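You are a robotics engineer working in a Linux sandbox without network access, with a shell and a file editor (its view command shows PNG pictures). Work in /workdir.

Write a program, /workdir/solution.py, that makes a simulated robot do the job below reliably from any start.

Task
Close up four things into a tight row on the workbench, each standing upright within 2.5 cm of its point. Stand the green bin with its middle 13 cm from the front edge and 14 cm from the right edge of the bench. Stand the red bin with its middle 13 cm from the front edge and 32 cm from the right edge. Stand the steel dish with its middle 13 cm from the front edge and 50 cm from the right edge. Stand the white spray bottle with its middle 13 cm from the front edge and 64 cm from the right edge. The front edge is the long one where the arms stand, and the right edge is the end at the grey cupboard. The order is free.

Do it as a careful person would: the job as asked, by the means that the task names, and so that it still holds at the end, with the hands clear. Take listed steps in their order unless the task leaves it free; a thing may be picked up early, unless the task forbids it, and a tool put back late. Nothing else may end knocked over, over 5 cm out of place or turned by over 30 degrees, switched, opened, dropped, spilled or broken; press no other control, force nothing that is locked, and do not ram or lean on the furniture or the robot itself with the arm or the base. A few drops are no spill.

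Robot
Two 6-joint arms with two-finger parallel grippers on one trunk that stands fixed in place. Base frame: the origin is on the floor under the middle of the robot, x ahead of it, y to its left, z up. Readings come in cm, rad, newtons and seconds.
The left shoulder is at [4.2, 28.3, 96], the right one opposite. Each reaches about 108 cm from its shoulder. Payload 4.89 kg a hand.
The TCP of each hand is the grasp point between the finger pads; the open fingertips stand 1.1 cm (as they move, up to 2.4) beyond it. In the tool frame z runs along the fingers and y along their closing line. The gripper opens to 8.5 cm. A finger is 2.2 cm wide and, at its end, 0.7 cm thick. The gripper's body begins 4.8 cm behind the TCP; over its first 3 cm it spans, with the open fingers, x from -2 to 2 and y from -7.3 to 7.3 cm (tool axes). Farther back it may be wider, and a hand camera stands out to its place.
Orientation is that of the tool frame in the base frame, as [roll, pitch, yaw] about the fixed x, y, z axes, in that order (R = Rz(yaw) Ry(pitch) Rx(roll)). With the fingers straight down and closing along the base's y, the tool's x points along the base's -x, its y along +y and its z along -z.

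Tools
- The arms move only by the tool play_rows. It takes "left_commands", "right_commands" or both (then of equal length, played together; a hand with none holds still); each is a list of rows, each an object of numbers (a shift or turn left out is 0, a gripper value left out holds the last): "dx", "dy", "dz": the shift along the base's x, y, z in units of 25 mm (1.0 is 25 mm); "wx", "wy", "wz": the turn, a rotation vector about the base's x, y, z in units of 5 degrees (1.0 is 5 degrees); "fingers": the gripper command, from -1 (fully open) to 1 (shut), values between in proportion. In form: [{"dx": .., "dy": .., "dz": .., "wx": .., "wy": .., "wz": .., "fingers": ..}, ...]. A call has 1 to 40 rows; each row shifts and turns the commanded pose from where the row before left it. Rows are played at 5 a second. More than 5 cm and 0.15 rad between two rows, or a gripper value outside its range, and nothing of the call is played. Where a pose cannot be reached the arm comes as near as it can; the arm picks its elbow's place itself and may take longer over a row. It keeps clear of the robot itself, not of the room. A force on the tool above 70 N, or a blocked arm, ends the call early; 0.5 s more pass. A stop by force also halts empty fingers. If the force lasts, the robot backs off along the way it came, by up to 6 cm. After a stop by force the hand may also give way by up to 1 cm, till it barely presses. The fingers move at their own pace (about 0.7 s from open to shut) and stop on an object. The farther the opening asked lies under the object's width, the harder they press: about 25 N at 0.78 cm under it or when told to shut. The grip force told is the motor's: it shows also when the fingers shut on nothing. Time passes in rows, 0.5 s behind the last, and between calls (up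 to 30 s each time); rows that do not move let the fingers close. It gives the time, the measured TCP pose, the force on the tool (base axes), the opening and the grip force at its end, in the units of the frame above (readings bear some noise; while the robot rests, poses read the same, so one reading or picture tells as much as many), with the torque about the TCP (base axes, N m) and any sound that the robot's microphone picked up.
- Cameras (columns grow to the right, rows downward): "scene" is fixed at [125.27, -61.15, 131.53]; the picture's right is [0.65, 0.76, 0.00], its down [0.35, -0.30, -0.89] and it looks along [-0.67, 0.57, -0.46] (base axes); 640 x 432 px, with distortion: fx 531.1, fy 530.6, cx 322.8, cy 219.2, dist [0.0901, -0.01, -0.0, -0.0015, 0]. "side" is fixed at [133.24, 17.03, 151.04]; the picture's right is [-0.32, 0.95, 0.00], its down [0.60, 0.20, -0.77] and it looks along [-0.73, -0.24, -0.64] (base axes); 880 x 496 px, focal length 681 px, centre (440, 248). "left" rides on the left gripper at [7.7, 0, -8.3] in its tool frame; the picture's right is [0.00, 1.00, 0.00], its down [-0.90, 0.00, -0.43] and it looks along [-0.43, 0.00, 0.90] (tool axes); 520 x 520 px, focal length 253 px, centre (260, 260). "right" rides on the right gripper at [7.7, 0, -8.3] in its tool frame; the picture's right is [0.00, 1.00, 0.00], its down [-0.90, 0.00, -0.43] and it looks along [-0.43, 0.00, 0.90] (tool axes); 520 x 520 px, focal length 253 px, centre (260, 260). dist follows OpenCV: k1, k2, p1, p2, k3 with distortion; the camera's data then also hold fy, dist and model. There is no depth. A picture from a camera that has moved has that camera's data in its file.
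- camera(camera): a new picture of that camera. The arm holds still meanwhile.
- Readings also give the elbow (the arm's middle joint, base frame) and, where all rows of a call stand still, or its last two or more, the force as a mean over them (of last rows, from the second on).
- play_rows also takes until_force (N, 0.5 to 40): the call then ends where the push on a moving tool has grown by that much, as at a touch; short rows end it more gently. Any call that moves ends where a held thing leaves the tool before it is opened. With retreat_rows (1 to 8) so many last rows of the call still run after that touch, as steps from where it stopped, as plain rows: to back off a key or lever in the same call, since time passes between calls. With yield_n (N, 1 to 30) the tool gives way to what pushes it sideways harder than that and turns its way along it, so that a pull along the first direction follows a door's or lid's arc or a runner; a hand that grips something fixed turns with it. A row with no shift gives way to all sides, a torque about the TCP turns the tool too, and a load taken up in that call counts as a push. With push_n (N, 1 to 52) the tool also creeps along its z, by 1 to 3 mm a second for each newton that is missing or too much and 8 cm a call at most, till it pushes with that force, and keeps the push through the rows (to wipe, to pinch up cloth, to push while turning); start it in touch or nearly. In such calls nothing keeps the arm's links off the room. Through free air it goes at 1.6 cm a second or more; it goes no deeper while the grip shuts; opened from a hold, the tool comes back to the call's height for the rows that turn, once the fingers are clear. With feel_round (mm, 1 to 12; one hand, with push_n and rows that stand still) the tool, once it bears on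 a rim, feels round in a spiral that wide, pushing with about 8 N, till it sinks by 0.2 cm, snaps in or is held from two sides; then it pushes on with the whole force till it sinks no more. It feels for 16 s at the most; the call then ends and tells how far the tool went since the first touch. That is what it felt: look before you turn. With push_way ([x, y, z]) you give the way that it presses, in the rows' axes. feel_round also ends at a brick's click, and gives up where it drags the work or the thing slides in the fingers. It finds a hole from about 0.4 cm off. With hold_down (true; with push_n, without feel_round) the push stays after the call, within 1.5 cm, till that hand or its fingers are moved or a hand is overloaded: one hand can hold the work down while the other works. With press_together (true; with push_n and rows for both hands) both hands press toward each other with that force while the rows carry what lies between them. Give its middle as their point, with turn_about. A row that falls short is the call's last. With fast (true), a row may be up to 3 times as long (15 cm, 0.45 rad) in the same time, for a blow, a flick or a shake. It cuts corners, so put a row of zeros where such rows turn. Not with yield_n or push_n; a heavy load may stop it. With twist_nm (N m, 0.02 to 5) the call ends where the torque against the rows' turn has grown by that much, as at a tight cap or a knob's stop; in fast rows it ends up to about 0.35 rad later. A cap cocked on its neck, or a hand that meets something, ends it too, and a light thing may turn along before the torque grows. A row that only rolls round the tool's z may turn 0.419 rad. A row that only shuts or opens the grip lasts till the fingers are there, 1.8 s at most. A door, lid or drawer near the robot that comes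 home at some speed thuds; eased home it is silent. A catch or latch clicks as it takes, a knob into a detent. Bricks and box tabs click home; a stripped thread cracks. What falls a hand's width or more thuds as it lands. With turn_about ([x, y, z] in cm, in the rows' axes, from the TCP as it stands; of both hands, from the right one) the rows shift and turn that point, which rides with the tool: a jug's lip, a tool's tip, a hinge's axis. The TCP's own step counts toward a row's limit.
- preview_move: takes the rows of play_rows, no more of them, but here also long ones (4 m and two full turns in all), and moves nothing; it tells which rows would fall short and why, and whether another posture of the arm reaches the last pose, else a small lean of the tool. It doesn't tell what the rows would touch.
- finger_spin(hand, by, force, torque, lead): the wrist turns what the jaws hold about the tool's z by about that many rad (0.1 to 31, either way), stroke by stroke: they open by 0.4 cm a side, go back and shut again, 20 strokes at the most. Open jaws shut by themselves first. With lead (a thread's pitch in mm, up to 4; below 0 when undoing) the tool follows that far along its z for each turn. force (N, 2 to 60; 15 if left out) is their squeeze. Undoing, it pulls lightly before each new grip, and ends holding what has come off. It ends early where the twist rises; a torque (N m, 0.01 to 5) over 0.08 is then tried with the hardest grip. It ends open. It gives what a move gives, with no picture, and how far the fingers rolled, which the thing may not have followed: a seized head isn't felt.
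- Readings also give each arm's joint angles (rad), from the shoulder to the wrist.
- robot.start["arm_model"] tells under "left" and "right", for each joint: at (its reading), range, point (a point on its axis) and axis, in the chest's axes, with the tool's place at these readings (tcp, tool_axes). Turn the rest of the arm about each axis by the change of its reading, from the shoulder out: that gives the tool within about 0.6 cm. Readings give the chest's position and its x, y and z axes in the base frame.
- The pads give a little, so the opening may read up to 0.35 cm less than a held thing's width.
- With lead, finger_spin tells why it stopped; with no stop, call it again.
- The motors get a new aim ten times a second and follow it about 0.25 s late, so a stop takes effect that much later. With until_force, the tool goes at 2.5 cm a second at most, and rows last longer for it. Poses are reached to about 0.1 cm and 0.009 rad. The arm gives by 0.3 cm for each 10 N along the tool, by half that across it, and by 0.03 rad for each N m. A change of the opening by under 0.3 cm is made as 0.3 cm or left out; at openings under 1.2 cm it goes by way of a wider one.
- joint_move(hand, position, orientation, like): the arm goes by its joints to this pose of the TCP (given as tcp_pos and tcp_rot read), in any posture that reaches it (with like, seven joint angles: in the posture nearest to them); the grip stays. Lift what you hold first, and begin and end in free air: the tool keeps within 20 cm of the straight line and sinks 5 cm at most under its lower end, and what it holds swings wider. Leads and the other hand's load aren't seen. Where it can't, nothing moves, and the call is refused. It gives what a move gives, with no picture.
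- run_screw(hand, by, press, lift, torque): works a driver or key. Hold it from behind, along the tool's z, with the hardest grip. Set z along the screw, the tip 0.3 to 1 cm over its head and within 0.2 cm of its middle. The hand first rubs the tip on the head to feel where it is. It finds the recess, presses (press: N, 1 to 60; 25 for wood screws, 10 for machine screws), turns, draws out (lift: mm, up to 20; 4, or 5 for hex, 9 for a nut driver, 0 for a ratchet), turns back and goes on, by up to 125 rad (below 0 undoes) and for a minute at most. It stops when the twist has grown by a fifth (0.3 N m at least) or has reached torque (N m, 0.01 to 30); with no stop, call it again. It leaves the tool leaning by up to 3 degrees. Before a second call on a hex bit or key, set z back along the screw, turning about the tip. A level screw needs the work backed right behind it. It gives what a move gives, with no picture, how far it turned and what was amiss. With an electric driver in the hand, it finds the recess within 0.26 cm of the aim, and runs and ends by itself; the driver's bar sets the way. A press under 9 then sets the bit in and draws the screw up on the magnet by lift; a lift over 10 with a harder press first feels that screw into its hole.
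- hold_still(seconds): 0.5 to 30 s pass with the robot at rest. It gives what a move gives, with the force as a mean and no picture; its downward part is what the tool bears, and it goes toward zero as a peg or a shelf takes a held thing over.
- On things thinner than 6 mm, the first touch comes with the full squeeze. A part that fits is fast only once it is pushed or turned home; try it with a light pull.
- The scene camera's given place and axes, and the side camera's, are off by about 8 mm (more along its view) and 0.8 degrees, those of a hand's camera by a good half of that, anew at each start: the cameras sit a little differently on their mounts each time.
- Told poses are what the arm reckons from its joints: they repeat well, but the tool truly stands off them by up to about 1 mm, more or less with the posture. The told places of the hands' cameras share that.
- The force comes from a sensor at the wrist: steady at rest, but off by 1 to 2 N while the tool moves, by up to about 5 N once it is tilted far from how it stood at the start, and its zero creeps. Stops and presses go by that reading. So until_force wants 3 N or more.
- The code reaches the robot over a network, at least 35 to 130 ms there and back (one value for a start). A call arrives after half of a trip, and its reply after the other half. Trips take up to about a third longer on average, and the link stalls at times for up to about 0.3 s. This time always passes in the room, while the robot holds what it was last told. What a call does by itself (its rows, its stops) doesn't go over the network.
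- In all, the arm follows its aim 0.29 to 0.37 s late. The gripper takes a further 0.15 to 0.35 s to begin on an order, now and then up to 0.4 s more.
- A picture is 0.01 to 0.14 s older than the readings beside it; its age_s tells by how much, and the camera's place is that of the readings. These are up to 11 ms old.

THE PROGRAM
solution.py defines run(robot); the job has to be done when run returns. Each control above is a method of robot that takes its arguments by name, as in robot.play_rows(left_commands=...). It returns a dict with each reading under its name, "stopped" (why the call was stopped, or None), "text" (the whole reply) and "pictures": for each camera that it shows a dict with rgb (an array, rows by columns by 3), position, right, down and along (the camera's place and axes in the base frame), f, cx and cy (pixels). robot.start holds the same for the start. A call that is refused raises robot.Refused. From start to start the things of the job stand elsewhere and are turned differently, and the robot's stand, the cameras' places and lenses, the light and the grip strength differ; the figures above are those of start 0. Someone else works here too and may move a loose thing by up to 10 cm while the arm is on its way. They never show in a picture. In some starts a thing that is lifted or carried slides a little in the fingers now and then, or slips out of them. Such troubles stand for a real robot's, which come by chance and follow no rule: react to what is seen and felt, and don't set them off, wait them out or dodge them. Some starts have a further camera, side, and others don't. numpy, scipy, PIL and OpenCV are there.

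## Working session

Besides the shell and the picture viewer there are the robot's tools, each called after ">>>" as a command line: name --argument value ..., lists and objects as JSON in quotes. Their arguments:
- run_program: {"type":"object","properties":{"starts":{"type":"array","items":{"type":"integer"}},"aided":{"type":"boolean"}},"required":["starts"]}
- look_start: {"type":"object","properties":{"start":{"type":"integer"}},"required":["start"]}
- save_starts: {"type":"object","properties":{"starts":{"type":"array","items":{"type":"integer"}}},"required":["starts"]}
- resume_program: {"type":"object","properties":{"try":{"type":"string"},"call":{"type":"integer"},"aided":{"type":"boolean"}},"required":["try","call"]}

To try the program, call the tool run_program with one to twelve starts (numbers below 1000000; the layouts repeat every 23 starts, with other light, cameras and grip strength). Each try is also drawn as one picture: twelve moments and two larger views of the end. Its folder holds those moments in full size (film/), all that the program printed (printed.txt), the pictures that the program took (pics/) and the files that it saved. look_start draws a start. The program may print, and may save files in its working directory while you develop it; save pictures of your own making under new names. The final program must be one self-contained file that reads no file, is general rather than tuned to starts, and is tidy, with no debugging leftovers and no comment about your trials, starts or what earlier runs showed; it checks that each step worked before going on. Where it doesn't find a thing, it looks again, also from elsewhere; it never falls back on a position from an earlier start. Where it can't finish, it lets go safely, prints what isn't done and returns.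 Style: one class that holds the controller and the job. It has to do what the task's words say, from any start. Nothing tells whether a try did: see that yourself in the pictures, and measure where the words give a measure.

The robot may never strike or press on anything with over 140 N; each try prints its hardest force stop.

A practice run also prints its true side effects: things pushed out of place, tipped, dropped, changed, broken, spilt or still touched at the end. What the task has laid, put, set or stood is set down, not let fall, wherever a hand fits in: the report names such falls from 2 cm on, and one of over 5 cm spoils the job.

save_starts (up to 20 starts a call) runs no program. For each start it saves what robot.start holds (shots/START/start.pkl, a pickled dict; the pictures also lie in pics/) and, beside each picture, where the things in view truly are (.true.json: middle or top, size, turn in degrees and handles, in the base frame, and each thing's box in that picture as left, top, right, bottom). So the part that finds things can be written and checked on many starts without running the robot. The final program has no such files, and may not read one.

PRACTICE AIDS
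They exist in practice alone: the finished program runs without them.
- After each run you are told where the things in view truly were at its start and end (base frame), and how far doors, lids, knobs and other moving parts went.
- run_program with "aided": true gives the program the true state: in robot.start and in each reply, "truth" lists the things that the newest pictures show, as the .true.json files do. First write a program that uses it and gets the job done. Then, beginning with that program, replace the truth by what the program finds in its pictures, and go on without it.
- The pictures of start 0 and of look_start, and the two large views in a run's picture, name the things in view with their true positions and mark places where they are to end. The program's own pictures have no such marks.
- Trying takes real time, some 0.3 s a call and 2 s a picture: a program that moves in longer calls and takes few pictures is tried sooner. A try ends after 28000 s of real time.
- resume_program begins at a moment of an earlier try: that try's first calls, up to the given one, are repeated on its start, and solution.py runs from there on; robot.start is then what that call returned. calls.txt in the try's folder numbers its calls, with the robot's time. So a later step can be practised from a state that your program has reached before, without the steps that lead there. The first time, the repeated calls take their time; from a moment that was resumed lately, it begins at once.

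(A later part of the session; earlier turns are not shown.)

```bash
cd /workdir; cat runs/014_start46/dev.txt; cat runs/014_start46/printed.txt; ls runs/014_start46 runs/014_start46/pics; cat runs/014_start46/calls.txt | cut -c1-250
```

```text
EDGES [np.float64(-0.031003390623998168), np.float64(0.0035191982631742817), np.float64(0.07438703972979177)]
BENCH [ 59.96 -56.08  78.  ] -0.25 {'left': [0.19, 0.07, -0.62], 'right': [0.0, -0.04, 0.38]}
  stock 5: fresh+ [] hints {'green': [76.1, -35.4, -0.3], 'red b': [69.8, -8.6, -0.9]}
  stock 6: fresh+ [] hints {'green': [76.0, -35.3, -0.5]}
  stock 7: fresh+ [] hints {'green': [75.8, -35.2, -0.7], 'red b': [69.7, -8.4, 0.5]}
  stock 8: fresh+ [] hints {'green': [75.7, -35.4, -0.6], 'red b': [69.6, -8.3, -0.5], 'steel': [78.0, 15.6, 0.0], 'spray': [82.0, 30.2, 1.5]}
  stock 9: fresh+ [] hints {'red b': [69.7, -8.1, -0.1], 'steel': [77.8, 15.3, 0.0]}
  stock 10: fresh+ [] hints {}
view 10 right t=35.4 confirm green bin True  [ 75.9 -35.1  -0.5] 
  stock 11: fresh+ [] hints {'steel': [77.8, 15.6, 0.0]}
view 11 right t=38.9 confirm red bin True  [69.5 -8.3 -0.7] 
  stock 12: fresh+ [] hints {}
view 12 left t=46.9 confirm steel dish True  [77.6 15.3  0. ] 
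view 15 left t=53.8 confirm spray bottle False LOOKS=3 [82.  30.2  1.5] 
  stock 16: fresh+ [] hints {}
  stock 17: fresh+ [] hints {'spray': [82.0, 30.2, 1.5]}
view 20 left t=76.7 confirm spray bottle False LOOKS=3 [82.  30.2  1.5] 
  stock 21: fresh+ [] hints {}
  stock 22: fresh+ [] hints {}
  stock 23: fresh+ [] hints {}
  stock 24: fresh+ [] hints {}
  stock 25: fresh+ [] hints {'spray': [82.1, 30.2, 2.4]}
view 28 left t=114.4 confirm spray bottle False LOOKS=3 [82.1 30.2  2.4] 
  stock 29: fresh+ [] hints {}
  stock 30: fresh+ [] hints {}
  stock 31: fresh+ [] hints {}
  stock 32: fresh+ [] hints {}
view 32 right t=133.0 confirm green bin True  [ 75.9 -35.2  -0.8] 
PLAN green bin right score=3.8 open=4.5 at [ 76.1 -42.5  88.7] rpy [ 2.  0. -1.] -> [ 73.3 -49.4  88.7] end [ 73.  -42.1  -0.2]
  t=135.3 right rows=1 {} pos=[79.53, -35.12, 113.78] F=[0.2, -0.5, -0.1] T=[0.07, 0.04, 0.02] w=4.51 g=0.0 stop=None []
view 33 check green bin: True [ 0.  -0.2 -0.7] 
  t=142.4 right rows=9 {'until_force': 5.0} pos=[76.08, -42.47, 88.77] F=[0.5, -0.2, 0.4] T=[0.04, 0.1, 0.03] w=4.51 g=0.1 stop=None []
view 34 check green bin: True [ 0.  -0.2 -0.6] 
  load -0.4 [0.01, 0.06, 0.03]
  t=145.6 right rows=1 {} pos=[76.07, -42.47, 88.77] F=[0.7, -0.3, 0.7] T=[-0.12, 0.3, 0.11] w=0.31 g=20.7 stop=None []
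  t=147.4 right rows=5 {} pos=[76.07, -42.44, 90.57] F=[0.5, 0.3, -3.6] T=[-0.28, 0.12, 0.02] w=0.28 g=21.0 stop=None []
  load 3.6 [-0.26, 0.11, 0.02]
  t=154.0 right rows=14 {'until_force': 3.0} pos=[73.3, -49.49, 90.1] F=[0.2, 0.4, -3.5] T=[-0.3, 0.1, 0.02] w=0.28 g=20.9 stop=None []
  t=156.2 right rows=7 {'until_force': 6.0} pos=[73.3, -49.46, 88.76] F=[0.3, 0.4, -2.4] T=[-0.25, 0.0, 0.0] w=0.28 g=21.1 stop=stopped in row 7 (right hand): the force on the tool changed by as much as was asked; the commanded pose now lies on the row's line, as far along as the tool got []
  t=157.8 right rows=1 {} pos=[73.3, -49.46, 88.77] F=[0.2, -0.2, -0.1] T=[0.04, 0.04, 0.01] w=4.48 g=0.0 stop=None []
CARRY green bin True
  t=164.9 right rows=1 {} pos=[76.81, -42.19, 113.66] F=[0.3, -0.4, -0.4] T=[0.06, 0.04, -0.02] w=8.48 g=0.1 stop=None []
  stock 35: fresh+ [] hints {'red b': [69.9, -8.5, -0.8]}
view 35 right t=164.9 confirm green bin True  [ 73.1 -42.1  -1.3] 
  stock 36: fresh+ ['steel'] hints {'spray': [82.0, 30.3, 2.2]}
view 36 right t=168.8 confirm red bin True  [69.5 -8.3 -0.6] 
view 39 left t=180.9 confirm spray bottle False LOOKS=3 [82.  30.3  2.2] 
  stock 40: fresh+ [] hints {}
  stock 41: fresh+ [] hints {'spray': [82.0, 30.3, 1.9]}
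view 44 left t=203.3 confirm spray bottle False LOOKS=3 [82.  30.3  1.9] 
  stock 45: fresh+ [] hints {}
  stock 46: fresh+ [] hints {}
  stock 47: fresh+ [] hints {}
  stock 48: fresh+ [] hints {}
  stock 49: fresh+ [] hints {'spray': [82.2, 30.2, 2.3]}
view 52 left t=240.4 confirm spray bottle False LOOKS=3 [82.2 30.2  2.3] 
  stock 53: fresh+ [] hints {}
  stock 54: fresh+ [] hints {}
  stock 55: fresh+ [] hints {}
  stock 56: fresh+ [] hints {'spray': [82.0, 30.3, 1.6]}
view 56 right t=259.5 confirm red bin True  [69.5 -8.3 -0.4] 
PLAN red bin right score=3.7 open=4.5 at [69.9 -1.  88.7] rpy [-2.  0. -0.] -> [ 73.4 -16.8  88.7] end [ 73.1 -24.1  -0.2]
  t=261.8 right rows=1 {} pos=[73.1, -8.33, 113.67] F=[0.2, -0.9, 0.0] T=[0.14, 0.05, 0.04] w=4.48 g=0.1 stop=None []
view 57 check red bin: True [-0.2  0.1  0.4] 
  t=269.0 right rows=9 {'until_force': 5.0} pos=[69.82, -0.96, 88.75] F=[0.8, -0.3, -0.4] T=[0.05, 0.13, 0.04] w=4.48 g=0.1 stop=None []
view 58 check red bin: True [-0.1  0.1  0.1] 
  load 0.5 [0.09, 0.12, 0.04]
  t=272.5 right rows=1 {} pos=[69.82, -0.96, 88.75] F=[1.6, 0.1, -0.4] T=[0.08, 0.34, 0.08] w=0.28 g=20.9 stop=None []
  t=274.2 right rows=5 {} pos=[69.94, -0.95, 90.56] F=[0.9, -0.3, -4.4] T=[0.27, 0.16, -0.01] w=0.28 g=20.5 stop=None []
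  load 4.3 [0.29, 0.12, -0.02]
  t=284.7 right rows=20 {'until_force': 3.0} pos=[73.36, -16.89, 90.15] F=[0.4, 0.1, -4.3] T=[0.24, 0.08, 0.02] w=0.28 g=20.7 stop=None []
  t=286.8 right rows=7 {'until_force': 6.0} pos=[73.41, -16.83, 88.75] F=[0.6, -0.5, -2.3] T=[0.31, 0.23, 0.01] w=0.28 g=20.2 stop=stopped in row 7 (right hand): the force on the tool changed by as much as was asked; the commanded pose now lies on the row's line, as far along as the tool got []
  t=288.4 right rows=1 {} pos=[73.41, -16.83, 88.75] F=[0.4, -0.5, -0.5] T=[0.07, 0.07, 0.0] w=4.48 g=0.1 stop=None []
CARRY red bin True
  t=295.4 right rows=1 {} pos=[76.79, -24.26, 113.74] F=[0.2, -0.3, -0.6] T=[0.04, 0.04, 0.02] w=8.48 g=0.1 stop=None []
  stock 59: fresh+ ['green'] hints {'steel': [77.7, 15.4, 0.0]}
view 59 right t=295.4 confirm red bin True  [ 73.1 -24.2  -0.8] 
  stock 60: fresh+ [] hints {}
view 60 left t=303.1 confirm steel dish True  [77.6 15.4  0. ] 
  stock 61: fresh+ [] hints {}
view 61 left t=305.2 confirm steel dish True  [77.5 15.4  0. ] 
PLAN steel dish left score=3.7 open=4.5 at [77.6 22.7 82.4] rpy [-20.   0.  -0.] -> [73.2  1.2 82.4] end [73.2 -6.1 -0.2]
  t=307.4 left rows=1 {} pos=[79.41, 15.34, 113.68] F=[-0.6, -0.2, 0.2] T=[-0.02, -0.08, -0.02] w=4.51 g=0.0 stop=None []
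  t=310.0 left rows=14 {} pos=[77.67, 24.48, 104.69] F=[-1.7, -0.4, 2.0] T=[0.1, -0.13, 0.04] w=4.51 g=0.1 stop=stopped in row 10 (left hand): the force on the tool passed its limit at 94 N (the readings are from after the stop); the commanded pose is now the measured one []
  t=313.2 left rows=16 {} pos=[77.85, 24.63, 104.44] F=[2.0, -1.3, 5.1] T=[0.27, 0.19, -0.09] w=4.51 g=0.1 stop=stopped in row 13 (left hand): the force on the tool passed its limit at 100 N (the readings are from after the stop); the commanded pose is now the measured one []
  t=317.4 left rows=1 {} pos=[79.2, 15.32, 113.63] F=[0.0, 1.2, 0.0] T=[-0.2, 0.01, -0.04] w=8.51 g=0.0 stop=None []
  stock 62: fresh+ [] hints {'red b': [73.0, -24.1, 178.7]}
view 62 left t=317.4 confirm steel dish True  [77.6 15.3  0. ] 
  stock 63: fresh+ ['red b'] hints {}
view 63 right t=324.8 confirm green bin True  [ 73.1 -42.   -1.2] 
  stock 64: fresh+ [] hints {}
view 64 left t=332.1 confirm steel dish True  [77.5 15.3  0. ] 
PLAN steel dish left score=3.5 open=4.5 at [77.6 22.6 82.4] rpy [-20.   0.  -0.] -> [73.2  1.2 82.4] end [73.2 -6.1 -0.2]
  t=334.4 left rows=1 {} pos=[79.24, 15.35, 113.65] F=[-0.2, 0.6, -0.8] T=[-0.12, 0.01, -0.04] w=4.51 g=0.0 stop=None []
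  t=337.2 left rows=14 {} pos=[77.85, 24.48, 104.45] F=[0.0, -1.3, 6.1] T=[0.33, -0.08, -0.05] w=4.51 g=0.0 stop=stopped in row 11 (left hand): the force on the tool passed its limit at 121 N (the readings are from after the stop); the commanded pose is now the measured one []
  t=340.2 left rows=16 {} pos=[77.64, 24.33, 104.82] F=[0.5, -1.0, 0.5] T=[0.1, 0.08, -0.04] w=4.51 g=0.2 stop=stopped in row 12 (left hand): the force on the tool passed its limit at 88 N (the readings are from after the stop); the commanded pose is now the measured one []
  t=344.4 left rows=1 {} pos=[79.24, 15.37, 113.73] F=[-0.5, 1.5, -1.3] T=[-0.25, -0.04, -0.03] w=8.51 g=0.2 stop=None []
  stock 65: fresh+ [] hints {}
view 65 left t=344.4 confirm steel dish True  [77.6 15.3  0. ] 
  stock 66: fresh+ ['red b'] hints {}
view 66 right t=351.5 confirm green bin True  [ 73.1 -42.   -1. ] 
  stock 67: fresh+ [] hints {}
view 67 left t=358.9 confirm steel dish True  [77.6 15.3  0. ] 
PLAN steel dish left score=3.3 open=4.5 at [70.3 15.3 82.4] rpy [ 20.   0. -90.] -> [65.9 -6.1 82.4] end [ 73.2  -6.1 -90.2]
  t=361.2 left rows=1 {} pos=[79.2, 15.34, 113.73] F=[-0.5, 0.1, -0.2] T=[-0.08, -0.06, -0.01] w=4.51 g=0.1 stop=None []
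  t=369.8 left rows=8 {'until_force': 5.0} pos=[70.31, 15.34, 82.46] F=[-0.4, 0.4, -0.4] T=[-0.07, -0.06, -0.04] w=4.51 g=0.0 stop=None []
  load 0.6 [-0.03, 0.0, -0.02]
  t=372.6 left rows=1 {} pos=[70.32, 15.36, 82.45] F=[0.0, 2.3, 0.0] T=[-0.16, -0.07, 0.09] w=0.31 g=20.5 stop=None []
  t=374.4 left rows=5 {} pos=[70.37, 15.24, 84.31] F=[-0.1, 0.4, -3.9] T=[-0.09, 0.14, -0.07] w=0.31 g=20.8 stop=None []
  load 4.0 [-0.05, 0.19, -0.08]
  t=387.3 left rows=24 {'until_force': 3.0} pos=[65.85, -6.04, 83.73] F=[-0.5, 1.7, -3.1] T=[-0.26, 0.11, -0.12] w=0.31 g=21.3 stop=None []
  t=389.7 left rows=7 {'until_force': 6.0} pos=[65.89, -6.06, 82.36] F=[0.5, 1.0, -0.6] T=[-0.25, 0.13, -0.08] w=0.31 g=21.1 stop=stopped in row 7 (left hand): the force on the tool changed by as much as was asked; the commanded pose now lies on the row's line, as far along as the tool got []
  t=391.4 left rows=1 {} pos=[65.89, -6.06, 82.36] F=[-0.4, 1.1, 0.8] T=[-0.18, -0.05, -0.11] w=4.48 g=0.1 stop=None []
CARRY steel dish True
  t=400.6 left rows=1 {} pos=[70.32, -2.96, 113.74] F=[-0.3, 0.7, -1.4] T=[-0.15, 0.0, -0.02] w=8.48 g=0.0 stop=None []
  stock 68: fresh+ ['red b'] hints {'green': [73.8, -50.3, 178.9]}
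view 68 left t=400.6 confirm steel dish True  [73.6 -6.5  0. ] 
  stock 69: fresh+ [] hints {}
view 69 right t=408.6 confirm green bin True  [ 73.1 -42.   -0.9] 
cpu 32.579122417
done: the green bin stands 0.1 cm from its point
done: the red bin stands 0.1 cm from its point
done: the steel dish stands 0.5 cm from its point
not done: the spray bottle was not seen standing on the bench
runs/014_start46:
calls.txt
dev.txt
film
film.png
log.pkl
pics
printed.txt
solution.py

runs/014_start46/pics:
000_left.json
000_left.png
000_right.json
000_right.png
000_scene.json
000_scene.png
000_side.json
000_side.png
002_left.json
002_left.png
004_right.json
004_right.png
005_left.json
005_left.png
006_right.json
006_right.png
010_right.json
010_right.png
012_right.json
012_right.png
015_right.json
015_right.png
017_right.json
017_right.png
019_right.json
019_right.png
023_left.json
023_left.png
027_right.json
027_right.png
030_right.json
030_right.png
034_left.json
034_left.png
036_left.json
036_left.png
038_left.json
038_left.png
041_left.json
041_left.png
043_left.json
043_left.png
047_right.json
047_right.png
051_left.json
051_left.png
054_left.json
054_left.png
056_left.json
056_left.png
058_left.json
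058_left.png
062_right.json
062_right.png
066_left.json
066_left.png
069_left.json
069_left.png
073_right.json
073_right.png
077_left.json
077_left.png
079_left.json
079_left.png
081_left.json
081_left.png
084_left.json
084_left.png
087_right.json
087_right.png
091_left.json
091_left.png
095_right.json
095_right.png
098_right.json
098_right.png
101_right.json
101_right.png
114_right.json
114_right.png
116_right.json
116_right.png
120_left.json
120_left.png
122_left.json
122_left.png
124_left.json
124_left.png
127_left.json
127_left.png
130_right.json
130_right.png
134_left.json
134_left.png
136_left.json
136_left.png
138_left.json
138_left.png
140_left.json
140_left.png
144_right.json
144_right.png
147_left.json
147_left.png
150_left.json
150_left.png
153_right.json
153_right.png
157_left.json
157_left.png
159_left.json
159_left.png
161_left.json
161_left.png
163_left.json
163_left.png
166_right.json
166_right.png
170_left.json
170_left.png
173_right.json
173_right.png
177_right.json
177_right.png
179_right.json
179_right.png
191_right.json
191_right.png
195_left.json
195_left.png
197_left.json
197_left.png
203_left.json
203_left.png
207_right.json
207_right.png
210_left.json
210_left.png
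217_left.json
217_left.png
220_right.json
220_right.png
224_left.json
224_left.png
239_left.json
239_left.png
243_right.json
243_right.png
1 1.4 s play_rows
2 1.5 s camera
3 3.4 s play_rows
4 3.5 s camera
5 3.9 s camera
6 4.0 s camera
7 7.1 s play_rows
8 9.5 s play_rows
9 9.6 s camera
10 11.8 s play_rows
11 12.0 s camera
12 13.8 s play_rows
13 13.9 s camera
14 15.7 s play_rows
15 15.8 s camera
16 18.2 s play_rows
17 18.3 s camera
18 22.2 s play_rows
19 25.4 s play_rows
20 25.5 s camera
21 32.5 s play_rows
22 35.4 s play_rows
23 35.5 s camera
24 38.9 s play_rows
25 39.1 s camera
26 43.3 s play_rows
27 46.9 s play_rows
28 47.0 s camera
29 49.1 s play_rows
30 49.2 s camera
31 51.3 s play_rows
32 51.5 s camera
33 53.8 s play_rows
34 53.9 s camera
35 56.9 s play_rows
36 57.0 s camera
37 60.9 s play_rows
38 64.5 s play_rows
39 64.7 s camera
40 68.6 s play_rows
41 72.0 s play_rows
42 72.1 s camera
43 74.2 s play_rows
44 74.4 s camera
45 76.7 s play_rows
46 76.8 s camera
47 78.9 s play_rows
48 79.1 s camera
49 82.1 s play_rows
50 85.1 s play_rows
51 85.2 s camera
52 88.3 s play_rows
53 91.1 s play_rows
54 91.3 s camera
55 95.5 s play_rows
56 95.7 s camera
57 99.1 s play_rows
58 102.5 s play_rows
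59 102.7 s camera
60 106.4 s play_rows
61 109.6 s play_rows
62 109.7 s camera
63 111.9 s play_rows
64 112.1 s camera
65 114.4 s play_rows
66 114.5 s camera
67 117.3 s play_rows
68 117.5 s camera
69 119.8 s play_rows
70 122.0 s play_rows
71 122.2 s camera
72 124.7 s play_rows
73 127.1 s play_rows
74 127.2 s camera
75 130.0 s play_rows
76 133.0 s play_rows
77 133.1 s camera
78 135.3 s play_rows
79 138.4 s play_rows
80 138.6 s camera
81 142.4 s play_rows
82 142.5 s camera
83 144.0 s hold_still
84 145.6 s play_rows
85 147.4 s play_rows
86 148.6 s hold_still
87 154.0 s play_rows
88 156.2 s play_rows
89 157.8 s play_rows
90 160.0 s play_rows
91 163.3 s play_rows
92 164.9 s play_rows
93 165.1 s camera
94 168.8 s play_rows
95 168.9 s camera
96 173.1 s play_rows
97 176.4 s play_rows
98 176.5 s camera
99 178.7 s play_rows
100 178.8 s camera
101 180.9 s play_rows
102 181.1 s camera
103 184.0 s play_rows
104 184.2 s camera
105 187.9 s play_rows
106 191.5 s play_rows
107 191.6 s camera
108 195.6 s play_rows
109 198.8 s play_rows
110 198.9 s camera
111 200.8 s play_rows
112 201.0 s camera
113 203.3 s play_rows
114 203.4 s camera
115 205.6 s play_rows
116 205.8 s camera
117 208.8 s play_rows
118 211.6 s play_rows
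119 211.7 s camera
120 214.8 s play_rows
121 217.6 s play_rows
122 217.7 s camera
123 221.9 s play_rows
124 222.0 s camera
125 225.3 s play_rows
126 228.7 s play_rows
127 228.8 s camera
128 232.5 s play_rows
129 235.9 s play_rows
130 236.1 s camera
131 238.2 s play_rows
132 238.4 s camera
133 240.4 s play_rows
134 240.6 s camera
135 243.3 s play_rows
136 243.4 s camera
137 245.8 s play_rows
138 247.9 s play_rows
139 248.1 s camera
140 250.5 s play_rows
141 252.9 s play_rows
142 253.1 s camera
143 255.9 s play_rows
144 259.5 s play_rows
145 259.7 s camera
146 261.8 s play_rows
147 265.0 s play_rows
148 265.1 s camera
149 269.0 s play_rows
150 269.2 s camera
151 270.7 s hold_still
152 272.5 s play_rows
153 274.2 s play_rows
154 275.5 s hold_still
155 284.7 s play_rows
156 286.8 s play_rows
157 288.4 s play_rows
158 290.6 s play_rows
159 293.8 s play_rows
160 295.4 s play_rows
161 295.5 s camera
162 299.5 s play_rows
163 303.1 s play_rows
164 303.2 s camera
165 305.2 s play_rows
166 305.3 s camera
167 307.4 s play_rows
168 310.0 s play_rows
169 313.2 s play_rows
170 315.8 s play_rows
171 317.4 s play_rows
172 317.6 s camera
173 322.0 s play_rows
174 324.8 s play_rows
175 324.9 s camera
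176 328.5 s play_rows
177 332.1 s play_rows
178 332.2 s camera
179 334.4 s play_rows
180 337.2 s play_rows
181 340.2 s play_rows
182 342.8 s play_rows
183 344.4 s play_rows
184 344.5 s camera
185 348.7 s play_rows
186 351.5 s play_rows
187 351.6 s camera
188 355.4 s play_rows
189 358.9 s play_rows
190 359.1 s camera
191 361.2 s play_rows
192 366.8 s play_rows
193 369.8 s play_rows
194 371.1 s hold_still
195 372.6 s play_rows
196 374.4 s play_rows
197 375.6 s hold_still
198 387.3 s play_rows
199 389.7 s play_rows
200 391.4 s play_rows
201 393.4 s play_rows
202 399.0 s play_rows
203 400.6 s play_rows
204 400.8 s camera
205 405.7 s play_rows
206 408.6 s play_rows
207 408.8 s camera
208 412.1 s play_rows
```

```bash
cd /workdir; wc core.py; sed -n 1,420p core.py
```

```text
  938  5540 46250 core.py
"""Close up two bins, a steel dish and a spray bottle into a row along the front of the bench.

Everything is found with the hand cameras: the bench by its edges against the floor, the things
by fitting their shapes to the pictures. Each thing is pinched from above, carried just over the
bench and set down by touch. After every move all four are looked at again, so a thing that has
slipped or been moved is simply taken up anew. Lengths are in cm and angles in degrees.
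"""
import itertools
from collections import Counter
from types import SimpleNamespace

import cv2
import numpy as np
from scipy import ndimage, optimize
from scipy.spatial.transform import Rotation

# For each thing: its kind, and its point as distances from the front edge and the right edge.
THINGS = {
    "green bin": ("bin", (13.0, 14.0)),
    "red bin": ("bin", (13.0, 32.0)),
    "steel dish": ("dish", (13.0, 50.0)),
    "spray bottle": ("bottle", (13.0, 64.0)),
}
TOLERANCE = 2.5          # what the task allows
SETTLED = 1.2            # nearer than this to its point, a thing is left alone
MAX_TRIES = 9            # in a row, that bring a thing no nearer to its point
MAX_SEARCHES = 2         # of the whole bench, for each thing

HANDS = ("left", "right")
OPEN = 8.5               # the gripper's full opening
MAX_ROWS = 40            # in one call
ROW_KEYS = ("dx", "dy", "dz", "wx", "wy", "wz")
CAMERA_MOUNT = np.array([7.7, 0.0, -8.3])      # in the tool frame
ARM_RADIUS = 5.0         # of the wrist and the forearm
USUAL_HEIGHT = 78.0      # of a workbench; it holds unless the bench measures clearly otherwise
TRAVEL_HEIGHT = 34.0     # of the TCP over the bench: the fingers pass over the bottle
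EYE_HEIGHT = 44.0        # of a hand camera over the bench
EYE_DEPTH = 16.0         # a hand camera goes no farther in from the front edge
LIFT = 1.4               # of a carried thing over the bench
LEAST_WEIGHT = 1.8       # in newtons: a hand that bears less has not lifted its thing
WORK_DEPTH = 38.0        # things are sought this far in from the front edge
FREE_DEPTH = 27.0        # farther in, the bench is crowded: the hands keep out if they can

# Solids for clearance, in a thing's frame (origin under its middle, x along its length, away from
# a bin's open front or the bottle's nozzle): half length, half width, corner radius, foot, top.
SOLIDS = {
    "bin": [(11.75, 7.5, 0.5, 0.0, 12.5)],
    "dish": [(7.5, 7.5, 7.5, 0.0, 4.2)],
    "bottle": [(5.55, 2.9, 2.5, 0.0, 15.0), (5.55, 1.7, 1.0, 15.0, 27.0)],
}
DISH_RINGS = ((7.45, 4.1), (6.55, 0.3))      # radius and height of its rim and of its floor
DISH_FLARE = 20.0                            # of its wall at the rim, from the upright
# The bottle's orange parts: nozzle, collar, trigger and label.
BOTTLE_MARKS = ((-4.9, 0.0, 26.0), (0.0, 0.0, 21.5), (-3.8, 0.0, 22.0), (0.0, -2.7, 6.0))
BODY, TRIM, LABEL = 1, 2, 3                  # how a part of a thing looks
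DARK = 6.0                                   # added to pixel values before taking their logarithm
WHITE = np.log(255.0 + DARK)

# Where a camera stands to see a thing, from its middle along the bench's axes; the best first.
VIEWPOINTS = {
    "bin": ((-4.0, 0.0), (-12.0, -8.0), (-12.0, 8.0)),
    "dish": ((-6.0, 0.0), (-14.0, -8.0), (-14.0, 8.0)),
    "bottle": ((-12.0, -7.0), (-16.0, 0.0), (-8.0, 9.0)),
}


def frame(position=(0.0, 0.0, 0.0), yaw=0.0, pitch=0.0, roll=0.0):
    """A pose as a 4 x 4 matrix."""
    pose = np.eye(4)
    pose[:3, :3] = Rotation.from_euler("xyz", [roll, pitch, yaw], degrees=True).as_matrix()
    pose[:3, 3] = position
    return pose


FINGERS_DOWN = frame(pitch=180.0)


def place(pose, points):
    """Points given in a pose's frame, in the frame that the pose is given in."""
    return np.asarray(points, float) @ pose[:3, :3].T + pose[:3, 3]


def wrap(angle):
    """The same angle between -180 and 180."""
    return (angle + 180.0) % 360.0 - 180.0


def apart(a, b):
    """The level distance between two points; infinite if one of them is None."""
    return np.inf if a is None or b is None else np.hypot(a[0] - b[0], a[1] - b[1])


def box(xs, ys, zs):
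    """All points with the given coordinates."""
    return np.array(list(itertools.product(xs, ys, zs)), float)


def oval(half_x, half_y, z, count=16, power=1.0):
    """Points round a level ellipse; a power under 1 makes it squarer."""
    angle = np.linspace(0.0, 2.0 * np.pi, count, endpoint=False)
    unit = np.stack([np.cos(angle), np.sin(angle)], 1)
    return np.c_[np.sign(unit) * np.abs(unit) ** power * (half_x, half_y), np.full(count, z)]


def bin_parts():
    """A bin as convex parts (look, corners, facing), in the order in which they are drawn."""
    foot = box((-11.25, 11.25), (-7.0, 7.0), (0.0,))
    parts = [np.r_[foot, box((-11.5, 11.5), (-7.25, 7.25), (6.9,))],
             np.r_[foot[2:], box((11.7,), (-7.4, 7.4), (12.5,))]]
    for side in (-1, 1):
        parts.append(np.r_[box((-11.25, 11.25), (7.0 * side,), (0.0,)),
                           box((-11.7, 11.7), (7.0 * side, 7.5 * side), (12.5,))])
    label = box((-11.45,), (-5.4, 5.4), (3.3, 5.8))
    return [(BODY, part, None) for part in parts] + [(LABEL, label, (-1.0, 0.0, 0.0))]


def bottle_parts():
    """The bottle as convex parts: white body and head, the label, and the orange trim."""
    low, high = oval(5.55, 2.9, 0.8, power=0.7), oval(5.55, 2.9, 9.3, power=0.7)
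    body = np.r_[oval(5.3, 2.7, 0.0, power=0.7), low, high, oval(5.1, 2.7, 11.0),
                 oval(1.6, 1.6, 17.0)]
    parts = [(BODY, body, None)]
    for k in range(9, 15):
        along = low[k + 1] - low[k]
        parts.append((LABEL, np.r_[low[k:k + 2], high[k:k + 2]], (along[1], -along[0], 0.0)))
    head = [(-4.15, 24.6), (-4.15, 26.9), (2.95, 26.7), (3.85, 25.4), (4.15, 23.6), (0.25, 23.5)]
    return parts + [
        (BODY, np.r_[oval(1.45, 1.45, 17.0), oval(1.45, 1.45, 20.4)], None),
        (TRIM, np.r_[oval(1.65, 1.65, 20.4), oval(1.65, 1.65, 22.3)], None),
        (TRIM, np.r_[oval(1.05, 1.05, 22.3), oval(1.05, 1.05, 23.5)], None),
        (TRIM, np.r_[box((-4.35, -3.75), (-0.7, 0.7), (19.9, 22.0)),
                     box((-3.85, -2.95), (-0.7, 0.7), (24.3,))], None),
        (BODY, np.array([(x, y, z) for x, z in head for y in (-1.22, 1.22)]), None),
        (TRIM, box((-5.55, -4.2), (-0.78, 0.78), (25.0, 26.5)), None),
    ]


def dish_parts():
    """The dish as one convex part."""
    rings = [oval(radius, radius, z, 24) for radius, z in DISH_RINGS]
    return [(BODY, np.concatenate(rings), None)]


PARTS = {"bin": bin_parts(), "dish": dish_parts(), "bottle": bottle_parts()}


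def gripper_parts(opening):
    """Fingers, knuckles and palm in the tool frame, each as its front and its back rectangle."""
    half = opening / 2.0
    ahead = np.sqrt(5.7 ** 2 - (half - 0.55) ** 2) - 4.33      # the fingers swing on 5.7 cm links
    parts = [(box((-2.0, 2.0), (-3.8, 3.8), (-4.8,)), box((-2.6, 2.6), (-3.8, 3.8), (-7.0,)))]
    for side in (-1, 1):
        def slab(width, inner, outer, z):
            return box((-width, width), (side * inner, side * outer), (z,))
        parts += [
            (slab(1.1, half, half + 0.9, 1.1 + ahead), slab(1.1, half, half + 1.7, -2.4 + ahead)),
            (slab(2.0, half, half + 1.4, -2.6 + ahead), slab(2.0, 0.5, 3.0, -7.0)),
            (slab(1.2, half, half + 3.2, -3.0 + ahead), slab(1.2, 3.0, 7.3, -7.0)),
        ]
    return parts


def hand_points(opening):
    """Points all over the hand and its camera, in the tool frame."""
    parts = gripper_parts(opening) + [
        (box((-5.6, 10.0), (-2.2, 2.2), (-8.0,)), box((-5.6, 10.0), (-2.2, 2.2), (-12.0,))),
        (box((-2.0, 2.0), (-7.3, 7.3), (-7.0,)), box((-2.0, 2.0), (-6.5, 6.5), (-9.0,))),
        (oval(3.9, 3.9, -9.0, 12), oval(3.9, 3.9, -20.0, 12)),
    ]
    return np.concatenate([np.linspace(front, back, 4).reshape(-1, 3) for front, back in parts])


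def project(view, points):
    """Pixels (column, row) of points in the base frame."""
    local = (points - view.position) @ view.axes.T
    return view.centre + view.focal * local[..., :2] / np.maximum(local[..., 2:], 0.5)


def on_level(view, pixels, z):
    """Where the rays of pixels meet the level plane at height z, as (x, y)."""
    flat = (np.asarray(pixels, float) - view.centre) / view.focal
    rays = np.concatenate([flat, np.ones_like(flat[..., :1])], -1) @ view.axes
    fall = np.minimum(rays[..., 2:], -0.05)
    return view.position[:2] + rays[..., :2] * (z - view.position[2]) / fall


def blur(image, sigma):
    return cv2.GaussianBlur(image.astype(np.float32), (0, 0), sigma)


def slopes(image, sigma):
    """The gradient of a smoothed picture, along its columns and its rows."""
    return np.stack(np.gradient(blur(image, sigma))[::-1], -1)


def grow(mask, pixels):
    return cv2.dilate(mask.astype(np.uint8), np.ones((2 * pixels + 1,) * 2, np.uint8)) > 0


def fill(canvas, pixels, value):
    """Paint the convex hull of some pixels."""
    hull = cv2.convexHull(np.round(np.clip(pixels, -3000, 3000) * 16).astype(np.int32))
    cv2.fillConvexPoly(canvas, hull, value, shift=4)


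class RowJob:
    """The controller and the job."""

    def __init__(self, robot):
        self.robot = robot
        self.state = robot.start
        self.arms = {hand: self.read_arm(hand) for hand in HANDS}
        self.mount_error = {hand: np.zeros(3) for hand in HANDS}
        # The bench's front right corner, x inward and y leftward; under the hands until measured.
        self.bench = frame((self.state["left_tcp_pos"][0], 0.0, USUAL_HEIGHT))
        self.spots = {}              # where each thing stands: x, y, yaw
        self.hints = {}              # where a thing seemed to be, seen in passing
        self.fresh = set()           # the things seen since the last reach
        self.tries = Counter()       # at each thing, since it last came nearer to its point
        self.searches = Counter()    # in vain, for each thing
        self.balks = Counter()       # reaches for each thing that were broken off in a row
        self.setbacks = Counter()    # how often each grip has failed
        self.in_hand = None          # the plan under way while the fingers are shut

    # ------------------------------------------------------------------ the arms

    def read_arm(self, hand):
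        """The lengths of an arm, from the robot's own model."""
        model = self.state["arm_model"][hand]
        points, axes = np.array(model["point"]), np.array(model["axis"])

        def in_plane(a, b):
            return np.linalg.norm(np.cross(points[a] - points[b], axes[1]))

        return SimpleNamespace(
            base=points[0] + self.state["chest position"], side=np.sign(points[0][1]),
            offset=abs((points[6] - points[0]) @ axes[1]),
            upper=in_plane(3, 1), fore=in_plane(4, 3),
            wrist=abs((points[6] - points[5]) @ axes[5]),
            hand=abs((points[5] - model["tcp"]) @ axes[6]))

    def arm_points(self, hand, pose):
        """Points along the wrist and the forearm with the tool at a pose; None if out of reach."""
        arm = self.arms[hand]
        centre = pose[:3, 3] - arm.hand * pose[:3, 2]
        span = centre - arm.base
        swing = np.arctan2(span[1], span[0]) + arm.side * np.arcsin(
            min(1.0, arm.offset / np.hypot(*span[:2])))
        across = np.array([-np.sin(swing), np.cos(swing), 0.0])
        ahead = np.cross(pose[:3, 2], across)
        bend = centre - arm.wrist * ahead / np.linalg.norm(ahead)
        outward = arm.side * across
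        wrist = bend + arm.offset * outward
        length = np.linalg.norm(wrist - arm.base)
        if length > 0.975 * (arm.upper + arm.fore):
            return None
        chord = (wrist - arm.base) / length
        along = (arm.upper ** 2 - arm.fore ** 2 + length ** 2) / (2.0 * length)
        over = np.sqrt(arm.upper ** 2 - along ** 2)
        elbow = arm.base + along * chord + over * np.cross(chord, across)
        return np.r_[np.linspace(centre, bend, 3), np.linspace(bend, bend + 18.0 * outward, 7),
                     np.linspace(wrist, elbow, 10)]

    def within_reach(self, hand, pose):
        """The pose, drawn toward the arm's base as far as is needed to reach it."""
        pose = pose.copy()
        inward = self.arms[hand].base[:2] - pose[:2, 3]
        for _ in range(100):
            if self.arm_points(hand, pose) is not None:
                break
            pose[:2, 3] += inward / 150.0
        return pose

    def tcp(self, hand):
        roll, pitch, yaw = np.degrees(self.state[hand + "_tcp_rot"])
        return frame(self.state[hand + "_tcp_pos"], yaw, pitch, roll)

    def play(self, hand, rows, **guard):
        """Play rows; False if the robot stopped before their end."""
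        self.state = self.robot.play_rows(**{hand + "_commands": rows}, **guard)
        return not self.state["stopped"]

    def move(self, hand, poses, speed=20.0, **guard):
        """Go in straight lines through poses, easing in and out; False if stopped on the way."""
        calls, here = [], self.tcp(hand)
        for there in poses:
            shift = there[:3, 3] - here[:3, 3]
            turn = Rotation.from_matrix(there[:3, :3] @ here[:3, :3].T).as_rotvec(degrees=True)
            length = max(np.linalg.norm(shift) * 5.0 / speed,
                         np.linalg.norm(turn) / min(7.5, 0.6 * speed))
            if length < 0.02:
                continue
            count = min(MAX_ROWS, int(np.ceil(length)) + 2)
            shares = np.minimum(3, np.minimum(np.arange(count) + 1, count - np.arange(count)))
            steps = np.outer(shares / shares.sum(), np.r_[shift / 2.5, turn / 5.0])
            if not calls or len(calls[-1]) + count > MAX_ROWS:
                calls.append([])
            calls[-1] += [dict(zip(ROW_KEYS, step)) for step in steps.tolist()]
            here = there
        return all(self.play(hand, rows, **guard) for rows in calls)

    def set_opening(self, hand, opening):
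        """Bring the fingers to a width."""
        for _ in range(3):
            if abs(self.state[hand + "_gripper_width"] - opening) < 0.35:
                return
            self.play(hand, [{"fingers": 1.0 - 2.0 * opening / OPEN}])

    def load(self, hand):
        """The downward force on the tool at rest."""
        self.state = self.robot.hold_still(seconds=0.6)
        return -self.state[hand + "_contact_force"][2]

    def overhead(self, hand, pose):
        """A pose over the given one that is clear of everything on the bench."""
        pose = pose.copy()
        pose[2, 3] = max(pose[2, 3], self.bench[2, 3] + TRAVEL_HEIGHT)
        return self.within_reach(hand, pose)

    def travel(self, hand, pose):
        """Take the empty hand to a pose, passing over the things."""
        for _ in range(2):
            route = [self.overhead(hand, self.tcp(hand)), self.overhead(hand, pose), pose]
            if self.move(hand, route) and np.linalg.norm((self.tcp(hand) - pose)[:3, 3]) < 1.0:
                return True
        return False

    def park(self, hand):
        """Hold a hand high, off the bench and out of the other's way."""
        arm = self.arms[hand]
        rest = (arm.base[0] + 42.0, arm.base[1] + 6.0 * arm.side, self.bench[2, 3] + 38.0)
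        if np.linalg.norm(self.tcp(hand)[:3, 3] - rest) > 2.0:
            self.travel(hand, frame(rest) @ FINGERS_DOWN)

    def use(self, hand):
        """Make room for a hand."""
        self.park(HANDS[1 - HANDS.index(hand)])

    # ------------------------------------------------------------------ the cameras

    def view_of(self, hand, picture):
        """A picture of a hand's camera, with the camera's true place and measures of colour.

        The measures are logarithms: of the brightness, and of green over red and over blue.
        """
        tool = self.tcp(hand)
        logs = np.log(picture["rgb"].astype(np.float32) + DARK)
        view = SimpleNamespace(
            tool=tool, opening=self.state[hand + "_gripper_width"],
            position=picture["position"] + tool[:3, :3] @ self.mount_error[hand],
            axes=np.array([picture["right"], picture["down"], picture["along"]]),
            focal=picture["f"], centre=np.array([picture["cx"], picture["cy"]]) - 0.5,
            light=logs.mean(2), over_red=logs[..., 1] - logs[..., 0],
            over_blue=logs[..., 1] - logs[..., 2])
        gripper = np.zeros(view.light.shape, np.uint8)
        for part in gripper_parts(min(view.opening, OPEN)):
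            fill(gripper, project(view, place(tool, np.concatenate(part))), 1)
        view.hidden = grow(gripper, 4)
        view.vivid = np.abs([blur(view.over_red, 1.0), blur(view.over_blue, 1.0)]).max(0) > 0.33
        return view

    def snap(self, hand):
        return self.view_of(hand, self.robot.camera(camera=hand)["pictures"][hand])

    def look_from(self, inward, leftward, hand=None):
        """Take a picture from high over a point of the bench, by default with the nearer hand."""
        eye = self.bench @ frame((min(inward, EYE_DEPTH), leftward, EYE_HEIGHT))
        hand = hand or min(HANDS, key=lambda side: apart(self.arms[side].base, eye[:2, 3]))
        self.use(hand)
        self.travel(hand, self.within_reach(hand, eye @ FINGERS_DOWN @ frame(-CAMERA_MOUNT)))
        self.set_opening(hand, OPEN)
        return self.snap(hand)

    def calibrate(self, hand, views):
        """Find how far a camera sits off its told place, from the outline of the open fingers."""
        half = views[0].opening / 2.0
        lines = []
        for side in (-1, 1):
            inner, outer = side * half, side * (half + 0.75)
            tip = [(-1.05, inner, 1.1), (1.05, inner, 1.1), (1.05, outer, 1.1)]
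            lines += list(zip(tip, tip[1:])) + [((x, y, z), (x, y, -2.3)) for x, y, z in tip]
        ends = place(views[0].tool, lines)
        points = np.linspace(ends[:, 0], ends[:, 1], 12)[1:-1]
        along = np.diff(project(views[0], ends), axis=1)[:, 0]
        across = along[:, ::-1] * (1, -1) / np.linalg.norm(along, axis=1, keepdims=True)
        error = np.zeros(3)
        for span, count, sigma in ((2.0, 27, 1.8), (0.2, 11, 1.0)):
            errors = error + box(*[np.linspace(-span, span, count)] * 3)
            moved = points - (errors @ views[0].tool[:3, :3].T)[:, None, None]
            pixels = project(views[0], moved).reshape(len(errors), -1, 2).astype(np.float32)
            score = 0.0
            for view in views:
                slope = cv2.remap(slopes(view.light, sigma), pixels, None, cv2.INTER_LINEAR)
                contrast = (slope.reshape(moved.shape[:-1] + (2,)) * across).sum(-1)
                score = score + np.sqrt(np.abs(contrast)).mean((1, 2))
            error = errors[np.argmax(score)]
        self.mount_error[hand] = self.mount_error[hand] + error

    # ------------------------------------------------------------------ the bench

    def bench_yaw(self):
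        return np.degrees(np.arctan2(self.bench[1, 0], self.bench[0, 0]))

    def from_bench(self, inward, leftward):
        return place(self.bench, (inward, leftward, 0.0))[:2]

    def to_bench(self, xy):
        return (np.asarray(xy) - self.bench[:2, 3]) @ self.bench[:2, :2]

    def borders(self, view, direction):
        """Points at the bench's height where green floor gives way to grey along a direction."""
        slope = slopes(np.clip((view.over_red + view.over_blue) / 2.0, -0.1, 0.25), 2.5)
        strength = np.linalg.norm(slope, axis=-1)
        rows, columns = np.nonzero((strength > 0.007) & ~grow(view.vivid | view.hidden, 7))
        pixels = np.c_[columns, rows]
        points = on_level(view, pixels, self.bench[2, 3])
        tangent = slope[rows, columns][:, ::-1] * (1, -1) / strength[rows, columns, None]
        along = on_level(view, pixels + tangent, self.bench[2, 3]) - points
        facing = along[:, ::-1] * (-1, 1) @ direction / np.linalg.norm(along, axis=1)
        keep = (facing > 0.85) & (np.linalg.norm(points - view.position[:2], axis=1) < 50.0)
```

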